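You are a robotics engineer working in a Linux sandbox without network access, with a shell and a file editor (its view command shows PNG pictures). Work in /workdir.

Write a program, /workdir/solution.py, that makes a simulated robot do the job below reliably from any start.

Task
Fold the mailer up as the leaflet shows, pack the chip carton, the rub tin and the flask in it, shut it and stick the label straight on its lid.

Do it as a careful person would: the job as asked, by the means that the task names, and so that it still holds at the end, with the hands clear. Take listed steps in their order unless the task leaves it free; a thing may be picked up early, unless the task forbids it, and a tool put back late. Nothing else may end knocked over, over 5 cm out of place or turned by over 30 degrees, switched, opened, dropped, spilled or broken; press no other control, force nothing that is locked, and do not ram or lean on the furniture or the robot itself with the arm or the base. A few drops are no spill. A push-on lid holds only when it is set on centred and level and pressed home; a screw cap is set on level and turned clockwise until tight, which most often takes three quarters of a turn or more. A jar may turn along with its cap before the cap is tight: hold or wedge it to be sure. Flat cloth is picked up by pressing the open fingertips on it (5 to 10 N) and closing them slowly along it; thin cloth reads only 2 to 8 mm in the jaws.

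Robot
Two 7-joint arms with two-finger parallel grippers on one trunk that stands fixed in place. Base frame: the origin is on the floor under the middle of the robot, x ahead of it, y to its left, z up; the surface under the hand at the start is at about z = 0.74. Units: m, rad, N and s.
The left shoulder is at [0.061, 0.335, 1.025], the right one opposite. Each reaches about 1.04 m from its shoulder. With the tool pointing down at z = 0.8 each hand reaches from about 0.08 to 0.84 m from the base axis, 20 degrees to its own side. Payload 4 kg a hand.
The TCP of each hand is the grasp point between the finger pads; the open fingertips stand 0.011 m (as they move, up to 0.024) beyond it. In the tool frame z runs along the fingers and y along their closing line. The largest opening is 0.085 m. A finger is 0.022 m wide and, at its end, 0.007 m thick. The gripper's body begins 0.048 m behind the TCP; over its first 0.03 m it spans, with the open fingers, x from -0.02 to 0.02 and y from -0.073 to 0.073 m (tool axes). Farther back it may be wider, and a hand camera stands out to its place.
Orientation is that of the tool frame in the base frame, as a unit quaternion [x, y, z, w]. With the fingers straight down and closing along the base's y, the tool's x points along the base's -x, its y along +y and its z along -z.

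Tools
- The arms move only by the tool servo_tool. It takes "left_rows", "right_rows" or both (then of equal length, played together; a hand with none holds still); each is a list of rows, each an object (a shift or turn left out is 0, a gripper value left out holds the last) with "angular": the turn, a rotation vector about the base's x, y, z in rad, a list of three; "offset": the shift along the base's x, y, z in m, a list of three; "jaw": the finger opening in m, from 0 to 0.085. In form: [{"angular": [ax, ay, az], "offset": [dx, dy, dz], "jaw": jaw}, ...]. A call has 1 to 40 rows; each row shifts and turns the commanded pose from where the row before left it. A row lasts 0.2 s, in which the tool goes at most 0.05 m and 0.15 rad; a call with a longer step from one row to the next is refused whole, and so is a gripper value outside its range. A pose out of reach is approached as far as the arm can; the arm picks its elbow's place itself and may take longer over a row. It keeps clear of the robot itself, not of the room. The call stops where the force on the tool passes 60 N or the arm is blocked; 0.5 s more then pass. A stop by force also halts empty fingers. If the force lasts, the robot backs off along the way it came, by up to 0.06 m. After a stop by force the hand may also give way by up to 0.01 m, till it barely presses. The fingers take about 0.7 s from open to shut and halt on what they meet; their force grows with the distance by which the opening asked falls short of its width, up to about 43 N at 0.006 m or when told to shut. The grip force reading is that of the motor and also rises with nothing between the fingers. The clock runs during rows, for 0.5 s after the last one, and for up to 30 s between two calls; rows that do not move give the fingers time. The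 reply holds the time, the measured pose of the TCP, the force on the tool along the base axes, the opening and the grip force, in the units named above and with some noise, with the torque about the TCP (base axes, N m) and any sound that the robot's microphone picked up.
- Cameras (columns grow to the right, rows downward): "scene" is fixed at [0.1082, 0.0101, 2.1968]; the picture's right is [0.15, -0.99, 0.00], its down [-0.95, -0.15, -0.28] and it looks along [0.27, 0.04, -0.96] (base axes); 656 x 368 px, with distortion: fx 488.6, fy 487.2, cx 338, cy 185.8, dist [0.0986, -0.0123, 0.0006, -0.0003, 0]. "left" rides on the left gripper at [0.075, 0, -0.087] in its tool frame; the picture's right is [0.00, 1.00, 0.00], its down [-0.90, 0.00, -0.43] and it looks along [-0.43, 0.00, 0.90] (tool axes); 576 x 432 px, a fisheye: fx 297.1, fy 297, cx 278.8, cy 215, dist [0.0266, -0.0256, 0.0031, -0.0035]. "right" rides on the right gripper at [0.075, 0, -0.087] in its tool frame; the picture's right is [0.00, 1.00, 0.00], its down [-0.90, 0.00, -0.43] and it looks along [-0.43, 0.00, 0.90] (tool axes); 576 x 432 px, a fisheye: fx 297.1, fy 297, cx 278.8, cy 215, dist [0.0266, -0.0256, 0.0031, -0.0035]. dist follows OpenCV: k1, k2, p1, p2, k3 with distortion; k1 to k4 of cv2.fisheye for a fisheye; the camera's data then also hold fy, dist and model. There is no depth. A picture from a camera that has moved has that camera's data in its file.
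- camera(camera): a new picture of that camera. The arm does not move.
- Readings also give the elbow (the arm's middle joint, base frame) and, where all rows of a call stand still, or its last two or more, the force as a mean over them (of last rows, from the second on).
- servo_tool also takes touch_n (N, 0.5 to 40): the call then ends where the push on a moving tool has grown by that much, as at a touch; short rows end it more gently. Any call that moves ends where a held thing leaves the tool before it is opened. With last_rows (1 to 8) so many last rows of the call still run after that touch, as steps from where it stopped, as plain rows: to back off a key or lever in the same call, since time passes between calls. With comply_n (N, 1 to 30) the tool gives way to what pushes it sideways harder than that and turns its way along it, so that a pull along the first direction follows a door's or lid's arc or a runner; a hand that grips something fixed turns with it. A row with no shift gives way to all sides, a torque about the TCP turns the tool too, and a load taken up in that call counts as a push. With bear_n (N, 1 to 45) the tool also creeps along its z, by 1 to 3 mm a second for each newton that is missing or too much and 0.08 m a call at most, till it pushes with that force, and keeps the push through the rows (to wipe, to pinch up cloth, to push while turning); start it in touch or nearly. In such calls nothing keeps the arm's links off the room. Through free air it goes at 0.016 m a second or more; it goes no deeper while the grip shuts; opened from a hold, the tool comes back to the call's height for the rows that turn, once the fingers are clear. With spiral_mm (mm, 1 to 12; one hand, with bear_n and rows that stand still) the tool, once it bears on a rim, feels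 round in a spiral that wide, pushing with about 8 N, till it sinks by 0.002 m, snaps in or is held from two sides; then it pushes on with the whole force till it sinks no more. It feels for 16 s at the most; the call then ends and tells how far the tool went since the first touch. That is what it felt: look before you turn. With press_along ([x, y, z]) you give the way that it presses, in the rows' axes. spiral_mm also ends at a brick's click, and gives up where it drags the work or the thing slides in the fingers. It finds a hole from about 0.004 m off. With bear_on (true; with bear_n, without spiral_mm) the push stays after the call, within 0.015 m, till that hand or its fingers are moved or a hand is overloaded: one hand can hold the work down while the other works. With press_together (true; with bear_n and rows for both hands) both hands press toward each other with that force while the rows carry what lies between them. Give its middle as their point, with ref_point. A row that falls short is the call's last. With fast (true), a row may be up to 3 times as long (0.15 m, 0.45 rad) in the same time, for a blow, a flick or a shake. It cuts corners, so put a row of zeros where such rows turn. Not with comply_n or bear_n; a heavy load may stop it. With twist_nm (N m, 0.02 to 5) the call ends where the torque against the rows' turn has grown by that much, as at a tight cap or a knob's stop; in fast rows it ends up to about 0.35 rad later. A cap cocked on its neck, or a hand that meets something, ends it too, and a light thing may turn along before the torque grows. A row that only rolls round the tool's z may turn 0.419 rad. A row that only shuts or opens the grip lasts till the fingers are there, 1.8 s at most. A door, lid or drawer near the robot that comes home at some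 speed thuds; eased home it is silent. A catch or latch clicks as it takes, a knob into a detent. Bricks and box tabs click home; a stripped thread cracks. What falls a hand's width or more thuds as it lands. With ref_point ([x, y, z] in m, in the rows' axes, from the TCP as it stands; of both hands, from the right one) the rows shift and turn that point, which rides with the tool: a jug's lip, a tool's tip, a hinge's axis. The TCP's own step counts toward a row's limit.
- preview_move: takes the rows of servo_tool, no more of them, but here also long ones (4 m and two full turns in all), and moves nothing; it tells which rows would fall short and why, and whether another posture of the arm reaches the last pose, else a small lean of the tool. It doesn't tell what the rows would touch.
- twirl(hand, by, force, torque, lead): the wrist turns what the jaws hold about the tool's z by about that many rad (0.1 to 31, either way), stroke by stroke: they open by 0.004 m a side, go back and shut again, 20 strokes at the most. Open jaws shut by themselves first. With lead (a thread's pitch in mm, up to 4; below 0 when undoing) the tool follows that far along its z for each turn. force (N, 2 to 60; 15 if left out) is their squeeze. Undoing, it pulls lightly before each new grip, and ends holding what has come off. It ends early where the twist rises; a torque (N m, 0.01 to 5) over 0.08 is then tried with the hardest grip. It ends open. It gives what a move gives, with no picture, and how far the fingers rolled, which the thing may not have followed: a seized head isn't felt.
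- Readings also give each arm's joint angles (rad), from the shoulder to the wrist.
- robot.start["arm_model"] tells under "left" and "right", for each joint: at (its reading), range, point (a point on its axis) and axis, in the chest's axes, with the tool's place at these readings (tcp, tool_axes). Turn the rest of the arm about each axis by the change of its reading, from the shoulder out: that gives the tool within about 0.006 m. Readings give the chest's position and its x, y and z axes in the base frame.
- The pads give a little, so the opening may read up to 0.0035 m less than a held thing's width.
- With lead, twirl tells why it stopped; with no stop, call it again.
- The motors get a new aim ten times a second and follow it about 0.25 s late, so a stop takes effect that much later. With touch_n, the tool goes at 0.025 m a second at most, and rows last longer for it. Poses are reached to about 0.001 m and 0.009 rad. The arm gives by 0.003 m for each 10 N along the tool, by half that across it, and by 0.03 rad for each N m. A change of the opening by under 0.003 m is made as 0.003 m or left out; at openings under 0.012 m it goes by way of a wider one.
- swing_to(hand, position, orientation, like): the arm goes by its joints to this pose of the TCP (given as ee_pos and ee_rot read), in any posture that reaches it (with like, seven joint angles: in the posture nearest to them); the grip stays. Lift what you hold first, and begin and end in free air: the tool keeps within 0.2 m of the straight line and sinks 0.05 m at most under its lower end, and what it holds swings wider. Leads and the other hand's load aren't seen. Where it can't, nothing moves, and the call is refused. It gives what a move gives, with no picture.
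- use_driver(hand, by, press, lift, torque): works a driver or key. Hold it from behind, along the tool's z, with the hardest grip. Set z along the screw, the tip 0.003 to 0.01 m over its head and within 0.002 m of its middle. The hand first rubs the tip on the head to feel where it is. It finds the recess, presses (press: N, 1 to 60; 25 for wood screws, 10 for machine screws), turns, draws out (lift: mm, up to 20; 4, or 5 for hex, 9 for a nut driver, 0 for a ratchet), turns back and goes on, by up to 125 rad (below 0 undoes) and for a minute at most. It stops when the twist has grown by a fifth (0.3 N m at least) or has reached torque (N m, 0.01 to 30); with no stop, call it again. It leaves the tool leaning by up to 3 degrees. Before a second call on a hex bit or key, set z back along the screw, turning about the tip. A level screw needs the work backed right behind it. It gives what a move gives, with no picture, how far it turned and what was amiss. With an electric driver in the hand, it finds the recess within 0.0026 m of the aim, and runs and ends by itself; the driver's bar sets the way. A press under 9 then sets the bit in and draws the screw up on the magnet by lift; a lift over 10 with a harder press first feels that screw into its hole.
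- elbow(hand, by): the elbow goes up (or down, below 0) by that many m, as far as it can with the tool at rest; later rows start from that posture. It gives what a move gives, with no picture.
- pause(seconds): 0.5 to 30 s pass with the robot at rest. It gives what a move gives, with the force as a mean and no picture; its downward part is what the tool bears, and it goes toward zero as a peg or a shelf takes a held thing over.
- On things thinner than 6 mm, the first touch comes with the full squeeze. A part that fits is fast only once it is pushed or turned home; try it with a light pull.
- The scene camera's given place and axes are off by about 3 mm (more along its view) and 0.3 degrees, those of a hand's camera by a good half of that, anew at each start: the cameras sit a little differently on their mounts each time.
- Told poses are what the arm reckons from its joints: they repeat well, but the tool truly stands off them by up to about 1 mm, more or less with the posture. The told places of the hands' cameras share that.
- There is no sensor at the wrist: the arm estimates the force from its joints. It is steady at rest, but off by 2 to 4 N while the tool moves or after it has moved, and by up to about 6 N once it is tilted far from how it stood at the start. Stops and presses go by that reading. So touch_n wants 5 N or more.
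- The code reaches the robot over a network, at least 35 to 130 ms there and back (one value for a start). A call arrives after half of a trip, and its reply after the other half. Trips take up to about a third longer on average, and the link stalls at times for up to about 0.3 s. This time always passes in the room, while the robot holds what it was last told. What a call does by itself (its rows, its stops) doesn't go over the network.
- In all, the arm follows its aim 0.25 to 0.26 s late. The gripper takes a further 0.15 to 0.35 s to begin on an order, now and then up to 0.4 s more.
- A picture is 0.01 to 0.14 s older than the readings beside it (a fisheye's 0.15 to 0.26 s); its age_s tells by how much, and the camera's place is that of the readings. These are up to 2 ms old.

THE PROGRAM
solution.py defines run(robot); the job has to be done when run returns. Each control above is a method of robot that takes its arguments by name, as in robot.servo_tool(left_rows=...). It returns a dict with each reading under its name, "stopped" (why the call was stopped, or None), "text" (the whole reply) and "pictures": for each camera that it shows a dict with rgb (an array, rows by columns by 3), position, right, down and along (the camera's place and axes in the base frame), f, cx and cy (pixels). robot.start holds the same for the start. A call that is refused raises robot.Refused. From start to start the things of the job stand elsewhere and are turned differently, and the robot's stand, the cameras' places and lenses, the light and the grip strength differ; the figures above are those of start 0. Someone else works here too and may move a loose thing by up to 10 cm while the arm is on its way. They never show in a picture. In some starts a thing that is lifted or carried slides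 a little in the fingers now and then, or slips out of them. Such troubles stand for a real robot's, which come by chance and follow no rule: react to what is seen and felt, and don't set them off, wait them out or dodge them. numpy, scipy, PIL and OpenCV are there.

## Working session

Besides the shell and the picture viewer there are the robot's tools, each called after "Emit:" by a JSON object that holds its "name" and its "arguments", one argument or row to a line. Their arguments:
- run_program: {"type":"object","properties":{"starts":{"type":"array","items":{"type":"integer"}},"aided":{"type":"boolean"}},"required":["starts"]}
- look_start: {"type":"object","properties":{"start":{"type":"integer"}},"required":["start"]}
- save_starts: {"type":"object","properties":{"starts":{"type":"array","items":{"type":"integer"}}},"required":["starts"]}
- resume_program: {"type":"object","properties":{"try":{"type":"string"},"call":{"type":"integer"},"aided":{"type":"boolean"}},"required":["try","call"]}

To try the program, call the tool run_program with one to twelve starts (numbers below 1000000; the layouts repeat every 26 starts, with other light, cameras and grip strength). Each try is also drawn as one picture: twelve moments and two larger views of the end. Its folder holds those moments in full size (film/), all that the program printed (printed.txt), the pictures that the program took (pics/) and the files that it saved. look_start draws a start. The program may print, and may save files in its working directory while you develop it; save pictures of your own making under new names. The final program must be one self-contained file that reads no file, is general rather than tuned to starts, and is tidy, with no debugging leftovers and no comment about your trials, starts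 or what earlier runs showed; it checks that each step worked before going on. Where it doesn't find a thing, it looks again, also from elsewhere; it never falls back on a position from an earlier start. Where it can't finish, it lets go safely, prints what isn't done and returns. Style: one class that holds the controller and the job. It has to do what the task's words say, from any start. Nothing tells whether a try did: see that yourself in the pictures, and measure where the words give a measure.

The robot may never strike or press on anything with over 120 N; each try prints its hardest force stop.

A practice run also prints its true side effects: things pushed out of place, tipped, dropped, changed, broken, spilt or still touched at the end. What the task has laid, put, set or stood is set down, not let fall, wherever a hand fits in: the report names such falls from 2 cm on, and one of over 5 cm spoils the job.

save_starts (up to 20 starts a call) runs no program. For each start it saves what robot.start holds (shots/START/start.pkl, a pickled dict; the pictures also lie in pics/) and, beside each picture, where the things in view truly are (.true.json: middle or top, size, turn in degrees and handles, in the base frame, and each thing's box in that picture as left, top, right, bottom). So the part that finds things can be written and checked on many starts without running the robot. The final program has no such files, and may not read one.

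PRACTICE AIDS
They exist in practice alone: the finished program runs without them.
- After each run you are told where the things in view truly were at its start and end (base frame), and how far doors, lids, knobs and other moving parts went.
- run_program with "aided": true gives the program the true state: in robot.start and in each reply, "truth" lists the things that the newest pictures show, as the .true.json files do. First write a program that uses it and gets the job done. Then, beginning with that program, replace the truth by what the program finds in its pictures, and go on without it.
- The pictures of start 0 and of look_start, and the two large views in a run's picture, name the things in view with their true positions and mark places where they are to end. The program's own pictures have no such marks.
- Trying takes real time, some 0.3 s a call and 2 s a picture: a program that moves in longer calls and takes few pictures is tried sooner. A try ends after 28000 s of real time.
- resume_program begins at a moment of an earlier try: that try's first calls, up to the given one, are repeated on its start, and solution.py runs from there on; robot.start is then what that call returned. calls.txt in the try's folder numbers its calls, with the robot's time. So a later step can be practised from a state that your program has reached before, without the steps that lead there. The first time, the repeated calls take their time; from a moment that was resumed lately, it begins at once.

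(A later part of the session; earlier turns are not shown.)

```bash
cd /workdir/dev; cat src/1_model.py src/2_motion.py
```

```text
"""Folds a mailer from its blank, packs three goods in it, shuts it and labels it.

A place is (x, y, yaw) on the table. A hand pose is (fingertip point, tool axes, jaw opening) in
the frame of the thing being worked on, with heights counted from the table. In the mailer's
frame X runs to the right, Y from the front wall toward the lid and Z up. Angles are in degrees,
and a side is -1 for left and 1 for right.
"""
import re

import cv2
import numpy as np
from scipy.spatial.distance import cdist
from scipy.spatial.transform import Rotation

X, Y, Z = np.eye(3)
HANDS = {-1: "left", 1: "right"}
SIDES = {"left": -1, "right": 1}
JOINT_LIMITS = np.array([3.054, 2.199, 3.054, 2.53, 3.054, 2.042, 3.054])
JOINT_MARGINS = np.array([0.2, 0.1, 0.2, 0.06, 0.3, 0.08, 0.3])
OPEN = 0.085
WRIST = 0.3096  # from the TCP back to the wrist
FINGER = np.array([(x, y, z) for x in (-0.011, 0.011) for y, z in ((0, 0), (0.007, 0), (0.012, -0.005))])
FINGERS = np.vstack([FINGER, FINGER * [1, -1, 1]])

TABLE_Z = 0.74
SQUARE = -90.0  # yaw of a mailer whose front wall faces the robot
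CARD = 0.003
LID_HINGE = np.array([0, 0.06, 0.0726])  # once the back wall stands
GOODS = {"chip carton": (0.095, 0.052), "rub tin": (0.091, 0.055), "flask": (0.099, 0.046)}
GOODS_HEIGHT = 0.016
LABEL = (0.092, 0.096)
FEEDER = (0.12, 0.118)
FEEDER_HEIGHT = 0.075
FEEDER_BEHIND_LABEL = 0.035
FEEDER_OUTLINE = np.array([(-0.06, -0.048, 0), (0.06, -0.048, 0), (0.06, 0.094, 0), (-0.06, 0.094, 0)])
CARRIED = (*GOODS, "label")


def vec(*values):
    return np.array(values, float)


def unit(v):
    return np.asarray(v, float) / np.linalg.norm(v)


def sin(degrees):
    return np.sin(np.radians(degrees))


def cos(degrees):
    return np.cos(np.radians(degrees))


def wrap(degrees):
    return (degrees + 180) % 360 - 180


def span(first, last, step=6):
    return np.linspace(first, last, int(abs(last - first) / step) + 2)


def turn(axis, degrees):
    k = np.array([[0, -axis[2], axis[1]], [axis[2], 0, -axis[0]], [-axis[1], axis[0], 0]])
    return np.eye(3) + sin(degrees) * k + (1 - cos(degrees)) * k @ k


def rotvec(rotation):
    return Rotation.from_matrix(rotation).as_rotvec()


def tool(fingers, camera):
    """Tool axes with the fingers along one direction and the camera toward another."""
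    z = unit(fingers)
    x = unit(camera - z * np.dot(camera, z))
    return np.column_stack([x, np.cross(z, x), z])


def lean(camera, toward_x=0.0, toward_y=0.0):
    """Tool axes pointing down, the wrist leaning toward +X and +Y by the given angles."""
    return tool(-vec(np.tan(np.radians(toward_x)), np.tan(np.radians(toward_y)), 1), camera)


def tip_length(jaw):
    """How far the fingertips stand beyond the TCP."""
    return 0.011 + 0.93 * (np.sqrt(0.0571 ** 2 - (0.0376 - (OPEN - jaw) / 2) ** 2) - 0.043)


def hull(pose):
    """Centres and radii of balls that enclose the gripper, its camera and the wrist."""
    tip, axes, jaw = pose
    end = tip_length(jaw)
    balls = [(0, 0, -0.07, 0.028), (0, 0, -0.11, 0.042), (-0.04, 0, -0.1, 0.024), (0.085, 0, -0.1, 0.024),
             (0, 0, -0.17, 0.048), (0, 0, -0.24, 0.048), (0, 0, -0.31, 0.052)]
    for s in HANDS:
        balls += [(0, s * (jaw / 2 + 0.005), end - back, 0.012) for back in (0.011, 0.029)]
        balls += [(0, s * (0.022 + 0.37 * jaw), -0.04, 0.018), (0, s * (0.036 + 0.2 * jaw), -0.066, 0.021),
                  (0.052, s * 0.024, -0.145, 0.028)]
    balls = np.array(balls)
    return tip + (balls[:, :3] - end * Z) @ axes.T, balls[:, 3]


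def shoulder(hand):
    return vec(0.06, -0.33 * SIDES[hand], 1.025)


def posture(hand, position, axes, swivel):
    """Joint angles that reach a TCP pose with the elbow swivelled outward from the top, if any do."""
    s, upper, fore = SIDES[hand], 0.4208, 0.3143
    wrist = position - WRIST * axes[:, 2] - shoulder(hand)
    reach, along = np.linalg.norm(wrist), unit(wrist)
    if not 0.2 < reach < upper + fore - 0.004:
        return None
    up = unit(Z - along * along[2])
    foot = (upper ** 2 - fore ** 2 + reach ** 2) / (2 * reach)
    elbow = foot * along + np.sqrt(upper ** 2 - foot ** 2) * (cos(swivel) * up + sin(swivel) * s * np.cross(along, up))
    angles, frame = [], np.eye(3)
    for link in (elbow, wrist - elbow, axes[:, 2]):
        x, y, z = frame.T @ unit(link)
        angles += [np.arctan2(y, x), np.arccos(np.clip(z, -1, 1))]
        frame = frame @ Rotation.from_euler("ZY", angles[-2:]).as_matrix()
    x, y, _ = frame.T @ -axes[:, 0]
    return np.r_[angles, np.arctan2(y, x)] * [s, 1, -s, 1, -s, 1, -s]


def put(place, points):
    """Points of a thing at a place, in the base frame."""
    return np.asarray(points) @ turn(Z, place[2]).T + vec(place[0], place[1], TABLE_Z)


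def local(place, points):
    """Points of the base frame, as seen from a thing at a place."""
    return (points - vec(place[0], place[1], TABLE_Z)) @ turn(Z, place[2])


def rectangle(size, middle=(0.0, 0.0), height=0.0):
    return np.array([(middle[0] + a * size[0] / 2, middle[1] + b * size[1] / 2, height)
                     for a, b in ((-1, -1), (1, -1), (1, 1), (-1, 1))])


def rim(outline, step, thickness=CARD):
    """Points round a flat outline: on its underside, on its top and a little farther along it."""
    points, ahead = [], []
    for a, b in zip(outline, np.roll(outline, -1, 0)):
        n = int(np.linalg.norm(b - a) / step) + 1
        points += [a + (b - a) * (i + 0.5) / n for i in range(n)]
        ahead += [0.001 * unit(b - a)] * n
    points = np.array(points)
    return np.array([points, points + thickness * Z, points + ahead])


def filling(outline, step):
    """Points spread over a flat outline."""
    low, high = outline.min(0), outline.max(0)
    grid = [(x, y) for x in np.arange(low[0] + step / 3, high[0], step)
            for y in np.arange(low[1] + step / 3, high[1], step)]
    contour = outline[:, :2].astype(np.float32)
    inside = [(x, y, low[2]) for x, y in grid if cv2.pointPolygonTest(contour, (x, y), False) >= 0]
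    return np.array(inside).reshape(-1, 3)


def blank_panels():
    """name: (parent, point on the crease, direction away from it, outline) in the flat blank."""
    def whole(half):
        return np.array([(u, v, 0) for u, v in half] + [(-u, v, 0) for u, v in half[::-1]])

    def part(points, s, t=1):
        return np.array([(s * u, t * v, 0) for u, v in points])

    def strip(s, inner, outer, inner_half, outer_half):
        return part([(inner, -inner_half), (outer, -outer_half), (outer, outer_half), (inner, inner_half)], s)

    ear = [(0.095, 0.1275), (0.125, 0.125), (0.149, 0.112), (0.149, 0.066), (0.145, 0.062), (0.095, 0.062)]
    wing = [(0.087, 0.132), (0.107, 0.138), (0.127, 0.154), (0.148, 0.181), (0.148, 0.216), (0.087, 0.237)]
    tuck = [(0.0817, 0.2446), (0.0817, 0.29), (0.076, 0.302), (0.064, 0.3085)]
    panels = {"base": (None, None, None, whole([(0.0983, -0.059), (0.0983, 0.059)])),
              "front wall": ("base", -0.059 * Y, -Y, whole([(0.096, -0.059), (0.096, -0.1298)])),
              "back wall": ("base", 0.059 * Y, Y, whole([(0.096, 0.059), (0.096, 0.1301)])),
              "lid": ("back wall", 0.1301 * Y, Y, whole([(0.088, 0.1301), (0.088, 0.2446)])),
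              "tuck": ("lid", 0.2446 * Y, Y, whole(tuck))}
    for s, side in HANDS.items():
        out = s * X
        panels[f"{side} front ear"] = "front wall", 0.095 * out, out, part(ear, s, -1)
        panels[f"{side} back ear"] = "back wall", 0.095 * out, out, part(ear, s)
        panels[f"{side} outer wall"] = "base", 0.0983 * out, out, strip(s, 0.0983, 0.1693, 0.0603, 0.0603)
        panels[f"{side} wall top"] = f"{side} outer wall", 0.1693 * out, out, strip(s, 0.1693, 0.1762, 0.0603, 0.0563)
        panels[f"{side} inner wall"] = f"{side} wall top", 0.1762 * out, out, strip(s, 0.1762, 0.2445, 0.0563, 0.053)
        panels[f"{side} wing"] = "lid", 0.087 * out, out, part(wing, s)
    return panels


PANELS = blank_panels()
OUTLINES = {name: panel[3] for name, panel in PANELS.items()}
RIMS = {name: rim(outline, 0.007) for name, outline in OUTLINES.items()}
FILLINGS = {name: filling(outline, 0.015) for name, outline in OUTLINES.items()}
HINGES = list(PANELS)[1:]


def fold(bends):
    """name: (rotation, shift) that takes each panel from the flat blank to where the bends put it."""
    moves = {"base": (np.eye(3), np.zeros(3))}
    for name in HINGES:
        parent, crease, away, _ = PANELS[name]
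        rotation, shift = moves[parent]
        pivot = crease + CARD / 2 * Z
        bend = turn(vec(away[1], -away[0], 0), bends[name])
        moves[name] = rotation @ bend, shift + rotation @ (pivot - bend @ pivot)
    return moves


def folded(points, place, bends):
    """The points given for each panel, in the base frame, as a list by panel."""
    return [put(place, points[name] @ rotation.T + shift) for name, (rotation, shift) in fold(bends).items()]


def project(view, points):
    """Pixels at which a hand camera's fisheye shows the points."""
    x, y, z = np.moveaxis((points - view["position"]) @ view["axes"], -1, 0)
    radius = np.hypot(x, y) + 1e-12
    angle = np.minimum(np.arctan2(radius, z), 1.4)
    scale = angle * np.polyval(np.r_[view["dist"][::-1], 1], angle ** 2) / radius
    return np.stack([view["f"] * x * scale + view["cx"], view["fy"] * y * scale + view["cy"]], -1)


def silhouette(view, rims):
    """The pixels of a view that panels with these rims cover."""
    mask = np.zeros(view["valid"].shape, np.uint8)
    pixels = np.round(project(view, np.hstack(rims)[:2]) * 8).astype(np.int32)
    for panel in np.split(pixels, np.cumsum([r.shape[1] for r in rims])[:-1], axis=1):
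        for face in panel:
            cv2.fillPoly(mask, [np.ascontiguousarray(face)], 1, shift=3)
    return mask > 0


def remount(view, error):
    """The view from a camera that is off its told place by a shift and a turn in its own axes."""
    return dict(view, position=view["position"] + view["axes"] @ error[:3],
                axes=view["axes"] @ Rotation.from_rotvec(error[3:]).as_matrix())


def ramp(values, low, high):
    return np.clip((values - low) / (high - low), 0, 1)


def tints(rgb):
    """Lightness, redness and yellowness of colours that are relative to the table's."""
    red, green, blue = np.moveaxis(np.log(np.maximum(rgb, 0.01)), -1, 0)
    return rgb[..., 1], red - green, green - blue


def sample(image, pixels):
    flat = pixels.reshape(-1, 2).astype(np.float32)
    padded = np.resize(flat, (len(flat) // 512 + 1, 512, 2))
    values = cv2.remap(image.astype(np.float32), padded, None, cv2.INTER_LINEAR)
    return values.reshape(-1, *image.shape[2:])[:len(flat)].reshape(pixels.shape[:-1] + image.shape[2:])


def grid(low, high, step, height=0.0):
    """Base frame points of a level map; its rows run along x and its columns along y."""
    xs, ys = np.meshgrid(np.arange(low[0], high[0], step), np.arange(low[1], high[1], step), indexing="ij")
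    return np.dstack([xs, ys, np.full(xs.shape, TABLE_Z + height)])


def paint(cells, outlines):
    """Which cells of a map lie within any of the outlines."""
    step = cells[1, 0, 0] - cells[0, 0, 0]
    mask = np.zeros(cells.shape[:2], np.uint8)
    for outline in outlines:
        corners = (outline[:, :2] - cells[0, 0, :2])[:, ::-1] / step
        cv2.fillPoly(mask, [np.round(corners * 16).astype(np.int32)], 1, shift=4)
    return mask > 0


def distance(cells, mask):
    """How far each cell of a map is from the masked ones."""
    return cv2.distanceTransform((~mask).astype(np.uint8), cv2.DIST_L2, 5) * (cells[1, 0, 0] - cells[0, 0, 0])


def match(cells, evidence, outlines, band, yaws):
    """For each cell, the best score and yaw of a shape with evidence in it and none just around it."""
    step = cells[1, 0, 0] - cells[0, 0, 0]
    size = step * np.ceil((max(np.linalg.norm(outline, axis=1).max() for outline in outlines) + band) / step)
    stencil = grid((-size, -size), (size + step / 2, size + step / 2), step)
    scores = []
    for yaw in yaws:
        inside = paint(stencil, [put((0, 0, yaw), outline) for outline in outlines])
        around = (distance(stencil, inside) <= band) & ~inside
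        kernel = inside / inside.sum() - 0.6 * around / around.sum()
        scores.append(cv2.filter2D(evidence.astype(np.float32), -1, kernel, borderType=cv2.BORDER_CONSTANT))
    return np.max(scores, 0), np.asarray(yaws)[np.argmax(scores, 0)]


class MailerPacker:
    """The controller and the job."""

    def __init__(self, robot):
        self.robot = robot
        self.now = robot.start
        self.sounds = ""
        self.frame = np.zeros(3)
        self.aim = {hand: self.measured(hand) for hand in SIDES}
        self.jaw = {hand: self.now[hand + "_opening"] for hand in SIDES}
        self.task = dict.fromkeys(SIDES)  # what each hand presses or holds
        self.mounts = {hand: np.zeros(6) for hand in SIDES}
        self.mount_information = np.diag(np.tile([0.002] * 3 + [0.0035] * 3, 2) ** -2.0)
        self.table_colour = {hand: np.full(3, 190.0) for hand in SIDES}
        self.front = self.left = self.back = None
        self.box = self.label = None
        self.goods = {}
        self.packed = []
        self.bends = dict.fromkeys(HINGES, 0.0)
        self.loose = set()  # hinges whose bend has to be measured

    # The arms' state, in the working frame unless the base frame is named

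    def measured(self, hand):
        """The TCP's position and axes in the base frame."""
        return np.array(self.now[hand + "_ee_pos"]), Rotation.from_quat(self.now[hand + "_ee_rot"]).as_matrix()

    def to_base(self, pose):
        """The TCP's position and axes in the base frame for a hand pose."""
        tip, axes, jaw = pose
        return put(self.frame, tip - axes[:, 2] * tip_length(jaw)), turn(Z, self.frame[2]) @ axes

    def from_base(self, position, axes, jaw):
        return local(self.frame, position + axes[:, 2] * tip_length(jaw)), turn(Z, -self.frame[2]) @ axes, jaw

    def here(self, hand):
        return self.from_base(*self.aim[hand], self.jaw[hand])

    def tip(self, hand):
        return self.from_base(*self.measured(hand), min(self.now[hand + "_opening"], OPEN))[0]

    def force(self, hand):
        return turn(Z, -self.frame[2]) @ self.now[hand + "_contact_force"]

    def arm(self, hand):
        """Balls round a hand and its forearm, in the base frame."""
        position, axes = self.measured(hand)
        centres, radii = hull((position + axes[:, 2] * tip_length(self.jaw[hand]), axes, self.jaw[hand]))
        forearm = np.linspace(position - WRIST * axes[:, 2], self.now[hand + "_elbow"], 6)
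        return np.vstack([centres, forearm]), np.r_[radii, [0.055] * 6]

    def kinematics(self, hand, angles):
        """The TCP's position and axes, the Jacobian and the joints' points, in the base frame."""
        model = self.robot.start["arm_model"][hand]
        rotation, shift = np.eye(3), np.array(self.now["chest position"])
        points, axes = [], []
        for zero, point, axis, angle in zip(model["at"], model["point"], model["axis"], angles):
            points.append(rotation @ point + shift)
            axes.append(rotation @ axis)
            rotation = rotation @ turn(unit(axis), np.degrees(angle - zero))
            shift = points[-1] - rotation @ point
        position = rotation @ model["tcp"] + shift
        jacobian = np.hstack([np.cross(axes, position - np.array(points)), axes]).T
        return position, rotation @ np.transpose(model["tool_axes"]), jacobian, points

    def strain(self, hand, path, angles=None):
        """How far following a path would take the arm toward its limits; near zero if it is easy."""
        angles = np.array(self.now[hand + "_joint angles"] if angles is None else angles)
        excess, swivels, bent = np.zeros(7), [], []
        for goal, goal_axes in map(self.to_base, path):
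            for _ in range(12):
                position, axes, jacobian, points = self.kinematics(hand, angles)
                error = np.r_[goal - position, rotvec(goal_axes @ axes.T)]
                if abs(error).max() < 0.004:
                    break
                step = jacobian.T @ np.linalg.solve(jacobian @ jacobian.T + 1e-4 * np.eye(6), error)
                angles = angles + step / max(1, abs(step).max() / 0.25)
            along, elbow = unit(points[5] - shoulder(hand)), points[3] - shoulder(hand)
            up = unit(Z - along * along[2])
            swivels.append(np.degrees(np.arctan2(SIDES[hand] * elbow @ np.cross(along, up), elbow @ up)))
            excess = np.maximum(excess, abs(angles) - JOINT_LIMITS + JOINT_MARGINS)
            bent.append(angles[3])
        return excess.sum() + max(0, 0.3 - min(bent)) + max(0, -22 - min(swivels), max(swivels) - 68) / 60

    # Moving

    def note(self, reply):
        self.now = reply
        self.sounds += " ".join(re.findall("heard:.*", reply["text"]))

    def pause(self, seconds):
        self.note(self.robot.pause(seconds=seconds))

    def sync(self, hand):
        """Takes the aim to be where the hand is."""
        self.aim[hand] = self.measured(hand)[0], self.aim[hand][1]

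    def waypoints(self, hand, path, speed, spin):
        """A path cut into steps of one row each, as TCP positions, axes and openings in the base frame."""
        points = [(*self.aim[hand], self.jaw[hand])]
        for pose in path:
            (start, axes, jaw), (goal, goal_axes) = points[-1], self.to_base(pose)
            twist = rotvec(goal_axes @ axes.T)
            rows = int(max(np.linalg.norm(goal - start) / speed, np.linalg.norm(twist) / spin) / 0.2 - 1e-6) + 1
            points += [(start + t * (goal - start), Rotation.from_rotvec(t * twist).as_matrix() @ axes,
                        jaw + t * (pose[2] - jaw)) for t in np.arange(1, rows + 1) / rows]
        return points[1:]

    def move(self, paths, speed=0.22, spin=0.7, touch=None):
        """Takes hands along paths. Returns whether a touch ended it; any other stop is an error."""
        queues = {hand: self.waypoints(hand, path, speed, spin) for hand, path in paths.items()}
        length = max(map(len, queues.values()))
        queues = {hand: queue + queue[-1:] * (length - len(queue)) for hand, queue in queues.items()}
        done = 0
        while done < length:
            call = {"touch_n": touch} if touch else {}
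            for hand, queue in queues.items():
                rows = call[hand + "_rows"] = []
                for position, axes, jaw in queue[done:done + 40]:
                    offset, twist = position - self.aim[hand][0], rotvec(axes @ self.aim[hand][1].T)
                    offset /= max(1, np.linalg.norm(offset) / 0.049)
                    twist /= max(1, np.linalg.norm(twist) / 0.149)
                    rows.append({"offset": offset.tolist(), "angular": twist.tolist(), "jaw": min(max(jaw, 0), OPEN)})
                    self.aim[hand] = (self.aim[hand][0] + offset,
                                      Rotation.from_rotvec(twist).as_matrix() @ self.aim[hand][1])
                    self.jaw[hand] = rows[-1]["jaw"]
            self.note(self.robot.servo_tool(**call))
            stop = self.now["stopped"] or ("a pose is out of reach" if "out of reach" in self.now["text"] else "")
            if not stop:
                done += 40
                continue
            for hand in SIDES:
                self.aim[hand] = self.measured(hand)
            if "as much as was asked" in stop:
                return True
            if "left the tool" not in stop or any(self.task[hand] in CARRIED for hand in paths):
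                raise RuntimeError(stop)
            done += int(re.search(r"row (\d+)", stop).group(1))
            done = min(done, length - 1)
        return False

    def run(self, hand, path, speed=0.22, **options):
        return self.move({hand: path}, speed, **options)

    def shift(self, hand, by, speed=0.22, **options):
        tip, axes, jaw = self.here(hand)
        return self.run(hand, [(tip + by, axes, jaw)], speed, **options)

    def grip(self, hand, jaw):
        self.note(self.robot.servo_tool(**{hand + "_rows": [{"jaw": jaw}]}))
        self.jaw[hand] = jaw

    def swing(self, hand, pose, angles):
        position, axes = self.to_base(pose)
        self.note(self.robot.swing_to(hand=hand, position=position.tolist(), like=angles.tolist(),
                                      orientation=Rotation.from_matrix(axes).as_quat().tolist()))
        self.aim[hand] = self.measured(hand) if self.now["stopped"] else (position, axes)

    def obstacles(self, hand):
        """Balls round all that a hand has to keep clear of."""
        groups = [self.arm(HANDS[-SIDES[hand]])]
        if self.box is not None:
            groups.append((np.vstack(folded(FILLINGS, self.box, self.bends)), 0.005))
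        if self.label is not None:
            top = filling(FEEDER_OUTLINE, 0.02)
            groups.append((put(self.label, np.vstack([top + z * Z for z in (0.03, FEEDER_HEIGHT - 0.012)])), 0.015))
        if self.back is not None:
            wall = [(self.back + 0.04 + 0.2 * z, y, TABLE_Z + z)
                    for y in np.arange(-0.45, 0.7, 0.04) for z in np.arange(0, 0.3, 0.04)]
            groups.append((np.array(wall), 0.035))
        return (local(self.frame, np.vstack([centres for centres, _ in groups])),
                np.concatenate([np.broadcast_to(radii, len(centres)) for centres, radii in groups]))

    @staticmethod
    def crowding(path, obstacles):
        """How close a hand on a path comes to the obstacles; zero if it stays well clear."""
        total, last = 0, path[0][0]
        for tip, axes, jaw in path:
            for point in np.linspace(last, tip, int(np.linalg.norm(tip - last) / 0.03) + 2)[1:]:
                centres, radii = hull((point, axes, jaw))
                gap = (cdist(centres, obstacles[0]) - radii[:, None] - obstacles[1]).min()
                total += 0.1 * max(0, 1 - gap / 0.02) ** 2
            last = tip
        return total

    def routes(self, hand, start, goal, top):
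        """Ways up, across and down, with the wrist rolling either way, and how long each is."""
        across = np.cross(start[1][:, 2], goal[1][:, 2]) + 1e-9
        tilt = np.degrees(np.arctan2(np.linalg.norm(across), start[1][:, 2] @ goal[1][:, 2]))
        left_over = (turn(unit(across), tilt) @ start[1]).T @ goal[1]
        short = np.degrees(np.arctan2(left_over[1, 0], left_over[0, 0]))
        higher = [] if self.task[hand] in GOODS else [z for z in (0.14, 0.2, 0.28) if z > top + 0.02]
        for height in [top] + higher:
            first, last = (np.r_[pose[0][:2], max(pose[0][2], height)] for pose in (start, goal))
            detours = [0 * Y] + [turn(Z, -self.frame[2]) @ d for d in (-0.09 * X, -0.1 * SIDES[hand] * Y)]
            for detour in detours:
                length = np.linalg.norm(last - first) + 2 * np.linalg.norm(detour)
                for roll in (short, short - np.copysign(360, short)):
                    steps = int(max(np.hypot(roll, tilt) / 16, length / 0.088)) + 1
                    path = [(first + t * (last - first) + sin(180 * t) * detour,
                             turn(unit(across), t * tilt) @ start[1] @ turn(Z, t * roll), goal[2] if t else start[2])
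                            for t in np.linspace(0, 1, steps + 1)]
                    yield [start] + path + [goal], 0.1 * (length + 2 * height) + abs(roll) / 20000

    def best_route(self, hand, start, goal, top, then, angles=None):
        """The clearest and easiest route, and its strain together with the path that is to follow."""
        obstacles = self.obstacles(hand)
        ranked = sorted(((length + self.crowding(path, obstacles), path)
                         for path, length in self.routes(hand, start, goal, top)), key=lambda entry: entry[0])
        least, best = np.inf, None
        for cost, path in ranked[:8]:
            if cost >= least or cost > ranked[0][0] + 0.3:
                break
            strain = self.strain(hand, path + then, angles)
            if cost + strain < least:
                least, best = cost + strain, (path[1:], strain)
        return best

    def travel(self, hand, goal, top=0.1, then=()):
        """Goes to a pose through free air, in a posture that also suits the path to follow."""
        then = list(then)[::2]
        path, strain = self.best_route(hand, self.here(hand), goal, top, then)
        if strain > 0.05 and self.task[hand] is None:
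            spot = local(self.frame, vec(0.42, -0.36 * SIDES[hand], TABLE_Z + 0.3))
            least, choice = strain - 0.04, None
            for swivel in (25, 40, 10, 55, -5):
                for roll in (0, 60, -60):
                    rest = spot, turn(Z, roll) @ tool(-Z, goal[1][:, 0] + 0.001 * X), self.jaw[hand]
                    angles = posture(hand, *self.to_base(rest), swivel)
                    if least > 0.005 and (abs(angles) < JOINT_LIMITS - 0.1).all():
                        trial = self.best_route(hand, rest, goal, top, then, angles)[1]
                        if trial < least:
                            least, choice = trial - 0.01, (rest, angles)
            if choice:
                self.rise(hand, spot)
                self.swing(hand, *choice)
                path, _ = self.best_route(hand, self.here(hand), goal, top, then)
        self.run(hand, path, 0.12 if self.task[hand] else 0.22)
        if np.linalg.norm(self.measured(hand)[0] - self.aim[hand][0]) > 0.003:
            self.sync(hand)

    def rise(self, hand, spot):
        """Goes up toward a spot as far as the arm's present posture allows."""
        tip, axes, jaw = self.here(hand)
        goals = [(point, rolled, jaw) for point in (spot, np.r_[tip[:2], spot[2]])
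                 for rolled in (tool(-Z, axes[:, 0] + 0.001 * X), axes)]
        routes = [self.best_route(hand, (tip, axes, jaw), goal, 0.14, []) for goal in goals]
        self.run(hand, min(routes, key=lambda route: max(route[1], 0.05))[0])

    def bear(self, hand, wanted, zero):
        """Steps the aim until the force on the tool is the wanted one."""
        for _ in range(2):
            lack = wanted - (self.force(hand) - zero)
            if abs(lack).max() < 2.5:
                break
            self.shift(hand, -np.clip(lack * [0.0005, 0.0006, 0.00055], -0.012, 0.012), 0.06)

    def let_go(self, hand):
        """Ends whatever a hand presses or holds, and draws it back."""
        task, self.task[hand] = self.task[hand], None
        if task == "press":
            _, axes, jaw = self.here(hand)
            self.run(hand, [(self.tip(hand) + rise * Z, axes, jaw) for rise in (0.002, 0.05)])
            self.sync(hand)
        elif task is not None:
            self.grip(hand, min(OPEN, self.now[hand + "_opening"] + (0.014 if task in GOODS else 0.027)))
            self.shift(hand, -0.06 * self.here(hand)[1][:, 2])
```

```bash
cd /workdir/dev; cat src/3_sight.py src/4_look.py
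```

```text
    # Seeing

    def view(self, hand):
        """A picture from a hand's camera, its colours relative to the table's and the robot masked out."""
        self.pause(0.5)
        picture = self.robot.camera(camera=hand)["pictures"][hand]
        view = {key: np.array(picture[key]) for key in ("f", "fy", "cx", "cy", "dist", "position")}
        view.update(hand=hand, axes=np.column_stack([picture["right"], picture["down"], picture["along"]]))
        view = remount(view, self.mounts[hand])
        rgb = picture["rgb"].astype(np.float32) + 4
        rows, columns = np.indices(rgb.shape[:2])
        across, down = (columns - view["cx"]) / view["f"], (rows - view["cy"]) / view["f"]
        valid = down < 0.05
        if self.now[hand + "_opening"] > 0.07:
            valid = (down < 0.11) | ((abs(across) < 3.2 * self.now[hand + "_opening"]) & (down < 0.53))
        valid = (valid & (np.hypot(across, down) < 0.96)).astype(np.uint8)
        for centre, radius in zip(*self.arm(HANDS[-SIDES[hand]])):
            ray = centre - view["position"]
            if unit(ray) @ view["axes"][:, 2] > 0.2:
                size = 1.3 * view["f"] * radius / np.linalg.norm(ray)
                cv2.circle(valid, project(view, centre).astype(int).tolist(), int(size) + 2, 0, -1)
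        view["valid"] = valid > 0
        pixels = project(view, grid((0.4, -0.5), (0.72, 0.5), 0.012)).reshape(-1, 2)
        colours = sample(rgb, pixels)[sample(valid, pixels) > 0.99]
        colours = colours[colours[:, 0] < 1.3 * colours[:, 1]]
        if len(colours) > 150:
            self.table_colour[hand] = np.median(colours[colours[:, 1] > 0.6 * np.percentile(colours[:, 1], 80)], 0)
        view["rgb"] = rgb / self.table_colour[hand]
        view["light"], view["redness"], _ = tints(cv2.GaussianBlur(view["rgb"], (0, 0), 0.8))
        return view

    @staticmethod
    def mosaic(views, cells):
        """The colours at the cells of a map, mostly from the nearest view, and which cells were seen."""
        colours, weights = 0, 0
        for view in views:
            pixels = project(view, cells)
            weight = (sample(view["valid"], pixels) > 0.99) / np.linalg.norm(cells - view["position"], axis=-1) ** 10
            colours, weights = colours + weight[..., None] * sample(view["rgb"], pixels), weights + weight
        return (colours + 1e-9) / (weights[..., None] + 1e-9), weights > 0

    @staticmethod
    def edges(view, rims, image, inside, outside, reach):
        """Pairs the rim points on a model's silhouette with the nearest edges of the image.

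        Returns the points' indices, the edges' pixels and normals, and how many points were tried.
        """
        low, high, ahead = project(view, np.hstack(rims))
        normal = (ahead - low)[:, ::-1] * [1, -1]
        normal /= np.linalg.norm(normal, axis=1, keepdims=True) + 1e-9
        mask, middle = silhouette(view, rims), (low + high) / 2
        sense = np.round(sample(mask, middle - 4 * normal) - sample(mask, middle + 4 * normal))
        normal *= sense[:, None]
        face = (((high - low) * normal).sum(1) > 0).astype(int)
        pixel = np.where(face[:, None], high, low)
        tried = np.flatnonzero((sense != 0) & (sample(mask, pixel + 1.5 * normal) < 0.5)
                               & (sample(view["valid"], pixel + 4 * normal) > 0.99)
                               & (sample(view["valid"], pixel - 4 * normal) > 0.99))
        steps = np.arange(-reach, reach + 0.1, 0.5)
        line = pixel[tried, None] + steps[:, None] * normal[tried, None]
        out = normal[tried, None]
        drop = sample(image, line - 1.2 * out) - sample(image, line + 1.2 * out)
        proper = (sample(inside, line - 3 * out) > 0.5) & (sample(outside, line + 3 * out) > 0.5)
        best = np.argmax(drop * proper * (1 - 0.3 * abs(steps) / reach), 1)
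        peak = drop[np.arange(len(best)), best]
        found = proper[np.arange(len(best)), best] & (peak > 0.06) & (abs(steps[best]) < reach)
        weight = np.maximum(drop - 0.6 * peak[:, None], 0) * (abs(steps - steps[best, None]) < 2.6)
        offset = (weight @ steps) / (weight.sum(1) + 1e-9)
        kept = tried[found]
        return (face[kept], kept), pixel[kept] + offset[found, None] * normal[kept], normal[kept], len(tried)

    def align(self, views, images, model, guess, spread, calibrate=False):
        """Fits the values of a model, which gives rims, to the edges in views.

        Returns the values, their uncertainty and the share of the silhouette that lies on edges.
        With calibrate, the cameras' mounting errors are fitted too, and kept.
        """
        n = len(guess)
        first = np.r_[guess, np.zeros(12 * calibrate)]
        prior = np.diag(1 / np.r_[spread, np.ones(12 * calibrate)] ** 2)
        if calibrate:
            prior[n:, n:] = self.mount_information
        nudges = np.diag(np.r_[spread, np.full(12 * calibrate, 0.002)] * 0.01)

        def cameras(values):
            errors = dict(zip(SIDES, values[n:].reshape(2, -1)))
            return [remount(view, errors[view["hand"]]) for view in views] if calibrate else views

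        def misses(values, pairs):
            points = np.hstack(model(values[:n]))
            return np.concatenate([((project(view, points[index]) - pixel) * normal).sum(1)
                                   for view, (index, pixel, normal, _) in zip(cameras(values), pairs)])

        values = first.copy()
        for reach in (10, 7, 5, 4, 4):
            rims = model(values[:n])
            pairs = [self.edges(view, rims, *image, reach) for view, image in zip(cameras(values), images)]
            miss = misses(values, pairs)
            slopes = np.array([(misses(values + d, pairs) - miss) / d.sum() for d in nudges]).T
            step = np.zeros(len(values))
            for _ in range(6):
                weighted = slopes.T * 0.5 / (1 + ((miss + slopes @ step) / (0.25 * reach)) ** 2) ** 2
                information = weighted @ slopes + prior
                step = -np.linalg.solve(information, weighted @ miss + prior @ (values - first))
            values += step
        covariance = np.linalg.inv(information)
        share = np.sum(abs(miss + slopes @ step) < 1.5) / max(sum(pair[3] for pair in pairs), 30)
        if calibrate and share > 0.6:
            self.mount_information = np.linalg.inv(covariance[n:, n:])
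            for hand, error in zip(SIDES, values[n:].reshape(2, -1)):
                self.mounts[hand] += error
            views[:] = cameras(values)
        return values[:n], np.sqrt(np.diag(covariance))[:n], share

    def fit_mailer(self, views, place, known, loose, calibrate=False):
        """Finds the mailer near a place and the known bends; loose says by how much each named bend may be off.

        Returns its place, its bends and the share of its outline that the views bear out.
        """
        def bends(values):
            return {**known, **dict(zip(loose, values[3:]))}

        def model(values):
            return folded(RIMS, values[:3], bends(values))

        def mismatch(values):
            rims = model(values)
            gain = sum(v[silhouette(view, rims)].sum() for view, v in zip(views, votes))
            return -gain + 25 * np.abs((values - guess) / spread).sum()

        votes = [view["valid"] * ((view["redness"] > 0.35) - 1.0 * (view["redness"] < 0.2) * (view["light"] > 0.3))
                 for view in views]
        guess = np.r_[place, [known[name] for name in loose]]
        spread = np.r_[0.02, 0.02, 8, list(loose.values())]
        values, least = guess, mismatch(guess)
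        for scale in (2, 1, 0.5, 0.25, 0.12):
            for _ in range(8):
                before = least
                for step in np.diag(spread * scale):
                    for trial in (values + step, values - step):
                        if (cost := mismatch(trial)) < least:
                            values, least = trial, cost
                            break
                if least == before:
                    break
        images = [(view["rgb"][..., 0] - view["rgb"][..., 1], view["redness"] > 0.35,
                   (view["redness"] < 0.25) & (view["light"] > 0.3)) for view in views]
        values, doubt, share = self.align(views, images, model, values, np.minimum(spread, 10), calibrate)
        sure = max(doubt[:2]) < 0.0015 and doubt[2] < 0.8
        return vec(*values[:2], wrap(values[2])), bends(values), share * sure

    def find_blank(self, views):
        cells = grid((0.05, -0.55), (1.0, 0.55), 0.006)
        redness = tints(self.mosaic(views, cells)[0])[1]
        scores, yaws = match(cells, redness > 0.35, list(OUTLINES.values()), 0.03, range(-180, 180, 5))
        best = np.unravel_index(scores.argmax(), scores.shape)
        place, _, share = self.fit_mailer(views, vec(*cells[best][:2], yaws[best]), self.bends, {}, calibrate=True)
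        if share > 0.6:
            self.box = place

    def find_table(self, views):
        """The table's front and left edges, and how far back it is free of the leaflet."""
        def steps(cells, axis):
            colours, seen = self.mosaic(views, cells)
            rise = cv2.Sobel(np.log(colours[..., 1] + 0.05), cv2.CV_64F, axis, 1 - axis)
            bare = cv2.erode((seen & (tints(colours)[1] < 0.2)).astype(np.uint8), np.ones((5, 5)))
            return (abs(rise) > 0.3) * bare, bare

        def edge(cells, axis, outward):
            stepped, bare = steps(cells, axis)
            share = stepped.sum(1 - axis) / np.maximum(bare.sum(1 - axis), 40)
            places = np.take(cells[..., axis], 0, 1 - axis)[share >= min(0.55, share.max())]
            return outward * (np.min(outward * places) + 0.002)

        self.front = edge(grid((0.12, -0.5), (0.48, 0.5), 0.004), 0, -1)
        self.left = edge(grid((self.front + 0.02, 0.4), (self.front + 0.45, 0.8), 0.004), 1, 1)
        cells = grid((self.front + 0.42, -0.4), (self.front + 0.62, 0.4), 0.004)
        lines = cv2.HoughLinesP(steps(cells, 0)[0], 1, np.pi / 180, 45, minLineLength=55, maxLineGap=3)
        self.back = cells[-1 if lines is None else lines[:, 0, 1::2].min(), 0, 0]

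    def find_goods(self, views, names):
        """Notes the places of those of the named goods that the views show, and returns their names."""
        rims = folded(RIMS, self.box, self.bends)
        views = [dict(view, valid=view["valid"] & ~silhouette(view, rims)) for view in views]
        cells = grid((self.front - 0.05, -0.1), (self.back + 0.03, self.left + 0.05), 0.0025, GOODS_HEIGHT - 0.004)
        colours, seen = self.mosaic(views, cells)
        light, redness, yellowness = tints(cv2.GaussianBlur(colours, (0, 0), 0.7))
        cream = ramp(redness + yellowness, 0.035, 0.075) * ramp(light, 0.45, 0.65) * ramp(redness, 0.4, 0.2)
        dark = np.maximum(ramp(light, 0.65, 0.5), ramp(yellowness, 0.25, 0.45))
        dark *= ramp(redness, 0.65, 0.45) * ramp(redness + yellowness, -0.12, -0.04)
        red = ramp(redness, 0.15, 0.4).astype(np.float32)
        ringed = cv2.morphologyEx(red, cv2.MORPH_CLOSE, cv2.getStructuringElement(cv2.MORPH_ELLIPSE, (19, 19)))
        ringed *= ramp(cv2.blur(ringed - red, (15, 15)), 0.05, 0.2)
        looks = {"chip carton": (cream, GOODS["chip carton"]), "rub tin": (dark, GOODS["rub tin"]),
                 "flask": (ringed, (0.078, GOODS["flask"][1]))}
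        on_table = (cells[..., 0] > self.front) & (cells[..., 0] < self.back - 0.015) & (cells[..., 1] < self.left)
        found = []
        for name in names:
            evidence, size = looks[name]
            scores, yaws = match(cells, evidence * seen, [rectangle(size)], 0.014, range(0, 180, 3))
            best = np.unravel_index((scores * on_table).argmax(), scores.shape)
            place = vec(*cells[best][:2], yaws[best])
            if scores[best] > 0.55 and seen[paint(cells, [put(place, rectangle(GOODS[name]))])].mean() > 0.88:
                self.goods[name] = self.with_cap(views, place) if name == "flask" else place
                found.append(name)
        return found

    def with_cap(self, views, place):
        """The middle of the flask together with its cap, given the middle of its body."""
        def contrast(end):
            patch = grid((0.046, -0.016), (0.056, 0.0161), 0.001, -TABLE_Z + GOODS_HEIGHT / 2) * [end, 1, 1]
            colours, seen = self.mosaic(views, put(place, patch))
            across = np.diff(cv2.GaussianBlur(colours, (0, 0), 1), axis=1) * (seen[:, 1:] & seen[:, :-1])[..., None]
            return abs(across.mean(0)).sum()

        return np.r_[put(place, 0.009 * max((-1, 1), key=contrast) * X)[:2], place[2]]

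    def find_label(self, views):
        """Notes the place of the label on its feeder, its Y pointing away from the end that overhangs."""
        cells = grid((self.front - 0.08, -0.7), (self.back + 0.03, 0.05), 0.003, FEEDER_HEIGHT)
        colours, seen = self.mosaic(views, cells)
        light, redness, yellowness = tints(colours)
        slate = seen * ramp(light, 0.65, 0.5) * ramp(redness + yellowness, -0.08, -0.2)
        paper = seen * ramp(light, 0.6, 0.8)
        back = FEEDER_BEHIND_LABEL + FEEDER[1] / 2
        frame = [rectangle((FEEDER[0], back - 0.05), (0, (back + 0.05) / 2))]
        frame += [rectangle((0.012, 0.074), (s * 0.053, 0.013)) for s in HANDS]
        yaws = range(-180, 180, 4)
        scores, turned = match(cells, slate, frame, 0.006, yaws)
        scores += 0.5 * match(cells, paper, [rectangle((0.085, 0.085))], 0.006, [0])[0]
        best = np.unravel_index(scores.argmax(), scores.shape)
        images = [(view["rgb"][..., 1], view["light"] > 0.7, view["light"] < 0.6) for view in views]
        sheet = rim(rectangle(LABEL, height=FEEDER_HEIGHT), 0.003, 0)
        sheet = sheet[:, sheet[0, :, 1] > -0.022]
        place, _, share = self.align(views, images, lambda values: [put(values, sheet)],
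                                     vec(*cells[best][:2], turned[best]), vec(0.01, 0.01, 8))
        if scores[best] > 0.6 and share > 0.5:
            self.label = place
        return scores[best] > 0.6 and share > 0.5

    # Looking round

    def aloft(self, x, y, height, axes, jaw=OPEN):
        """A hand pose that is given by the base frame's x, y and axes."""
        return local(self.frame, vec(x, y, TABLE_Z + height)), turn(Z, -self.frame[2]) @ axes, jaw

    def post(self, hand, near=False):
        """Takes a hand to where it sees the mailer: near it, or aside and out of the other's way."""
        s = SIDES[hand]
        x = np.clip(self.box[0] - 0.02, 0.38, 0.56)
        axes = turn(Z, SQUARE) @ (lean(turn(Z, 35 * s) @ -Y, 6 * s) if near else lean(s * X, 12 * s))
        pose = self.aloft(x, self.box[1] - s * (0.14 if near else 0.29), 0.2, axes)
        tip, now, jaw = self.here(hand)
        if np.linalg.norm(tip - pose[0]) > 0.025 or abs(now - pose[1]).max() > 0.1 or jaw < OPEN:
            self.travel(hand, pose, 0.14)

    def survey(self):
        """Looks the whole table over with both hands."""
        for hand, y in (("right", -0.4), ("left", 0.42)):
            self.unwind(hand, self.aloft(0.5, y, 0.31, lean(np.sign(y) * Y)))
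        views = []
        for x in (0.52, 0.42, 0.6):
            for stations in ((("left", 0.48, Y), ("right", -0.1, Y)), (("right", -0.4, -Y), ("left", 0.17, -Y))):
                for hand, y, camera in stations:
                    self.travel(hand, self.aloft(x, y, 0.31, lean(camera)), 0.25)
                views += [self.view(hand) for hand in SIDES]
            self.find_table(views)
            if self.box is None:
                self.find_blank(views)
            if self.box is not None:
                self.find_goods(views, GOODS)
                self.find_label(views)
            if self.label is not None and len(self.goods) == len(GOODS):
                break
        if self.box is None:
            raise RuntimeError("the blank isn't to be seen")

    def unwind(self, hand, pose):
        """Swings an arm into an easy posture at a pose."""
        for swivel in (20, 0, 40):
            try:
                return self.swing(hand, pose, posture(hand, *self.to_base(pose), swivel))
            except self.robot.Refused:
                continue
        return self.travel(hand, pose, 0.25)

    def look(self, hand, expected=()):
        """Measures the mailer's place and bends; expected gives the bends that have just been made."""
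        expected, other = dict(expected), HANDS[-SIDES[hand]]
        self.loose |= set(expected)
        spreads = {name: 16 if name in expected else 4 for name in HINGES if name in self.loose}
        before, views, fits = dict(self.bends), [], []
        self.bends.update(expected)
        for near, far in ((hand, other), (other, hand)):
            free = [h for h in (far, near) if self.task[h] is None]
            for h in free:
                self.post(h, h == near)
            views += [self.view(h) for h in free]
            for bends in [{**before, **expected}] + [before] * bool(expected):
                fits.append(self.fit_mailer(views, self.box, bends, spreads, calibrate=not self.loose))
                if fits[-1][2] > 0.85:
                    break
            place, bends, share = max(fits, key=lambda fit: fit[2])
            if share > 0.6:
                self.box, self.bends, self.frame = place, bends, place
                return views
        self.bends = before
        raise RuntimeError("the mailer doesn't look as it should")

    def watch(self, *hands):
        """Checks from where the hands are that nobody has moved the mailer since it was measured."""
        place, _, share = self.fit_mailer([self.view(hand) for hand in hands], self.box, self.bends, {})
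        if share > 0.5 and (np.linalg.norm((place - self.box)[:2]) > 0.012 or abs(wrap(place[2] - self.box[2])) > 4):
            self.box = place
            raise RuntimeError("the mailer has been moved")

    def search(self, hand, spots, find):
        """Looks down from one spot after another until find is satisfied."""
        for x, y, camera in spots:
            self.travel(hand, self.aloft(x, y, 0.27, lean(camera)), 0.2)
            if find([self.view(hand)]):
                return True
        return False
```

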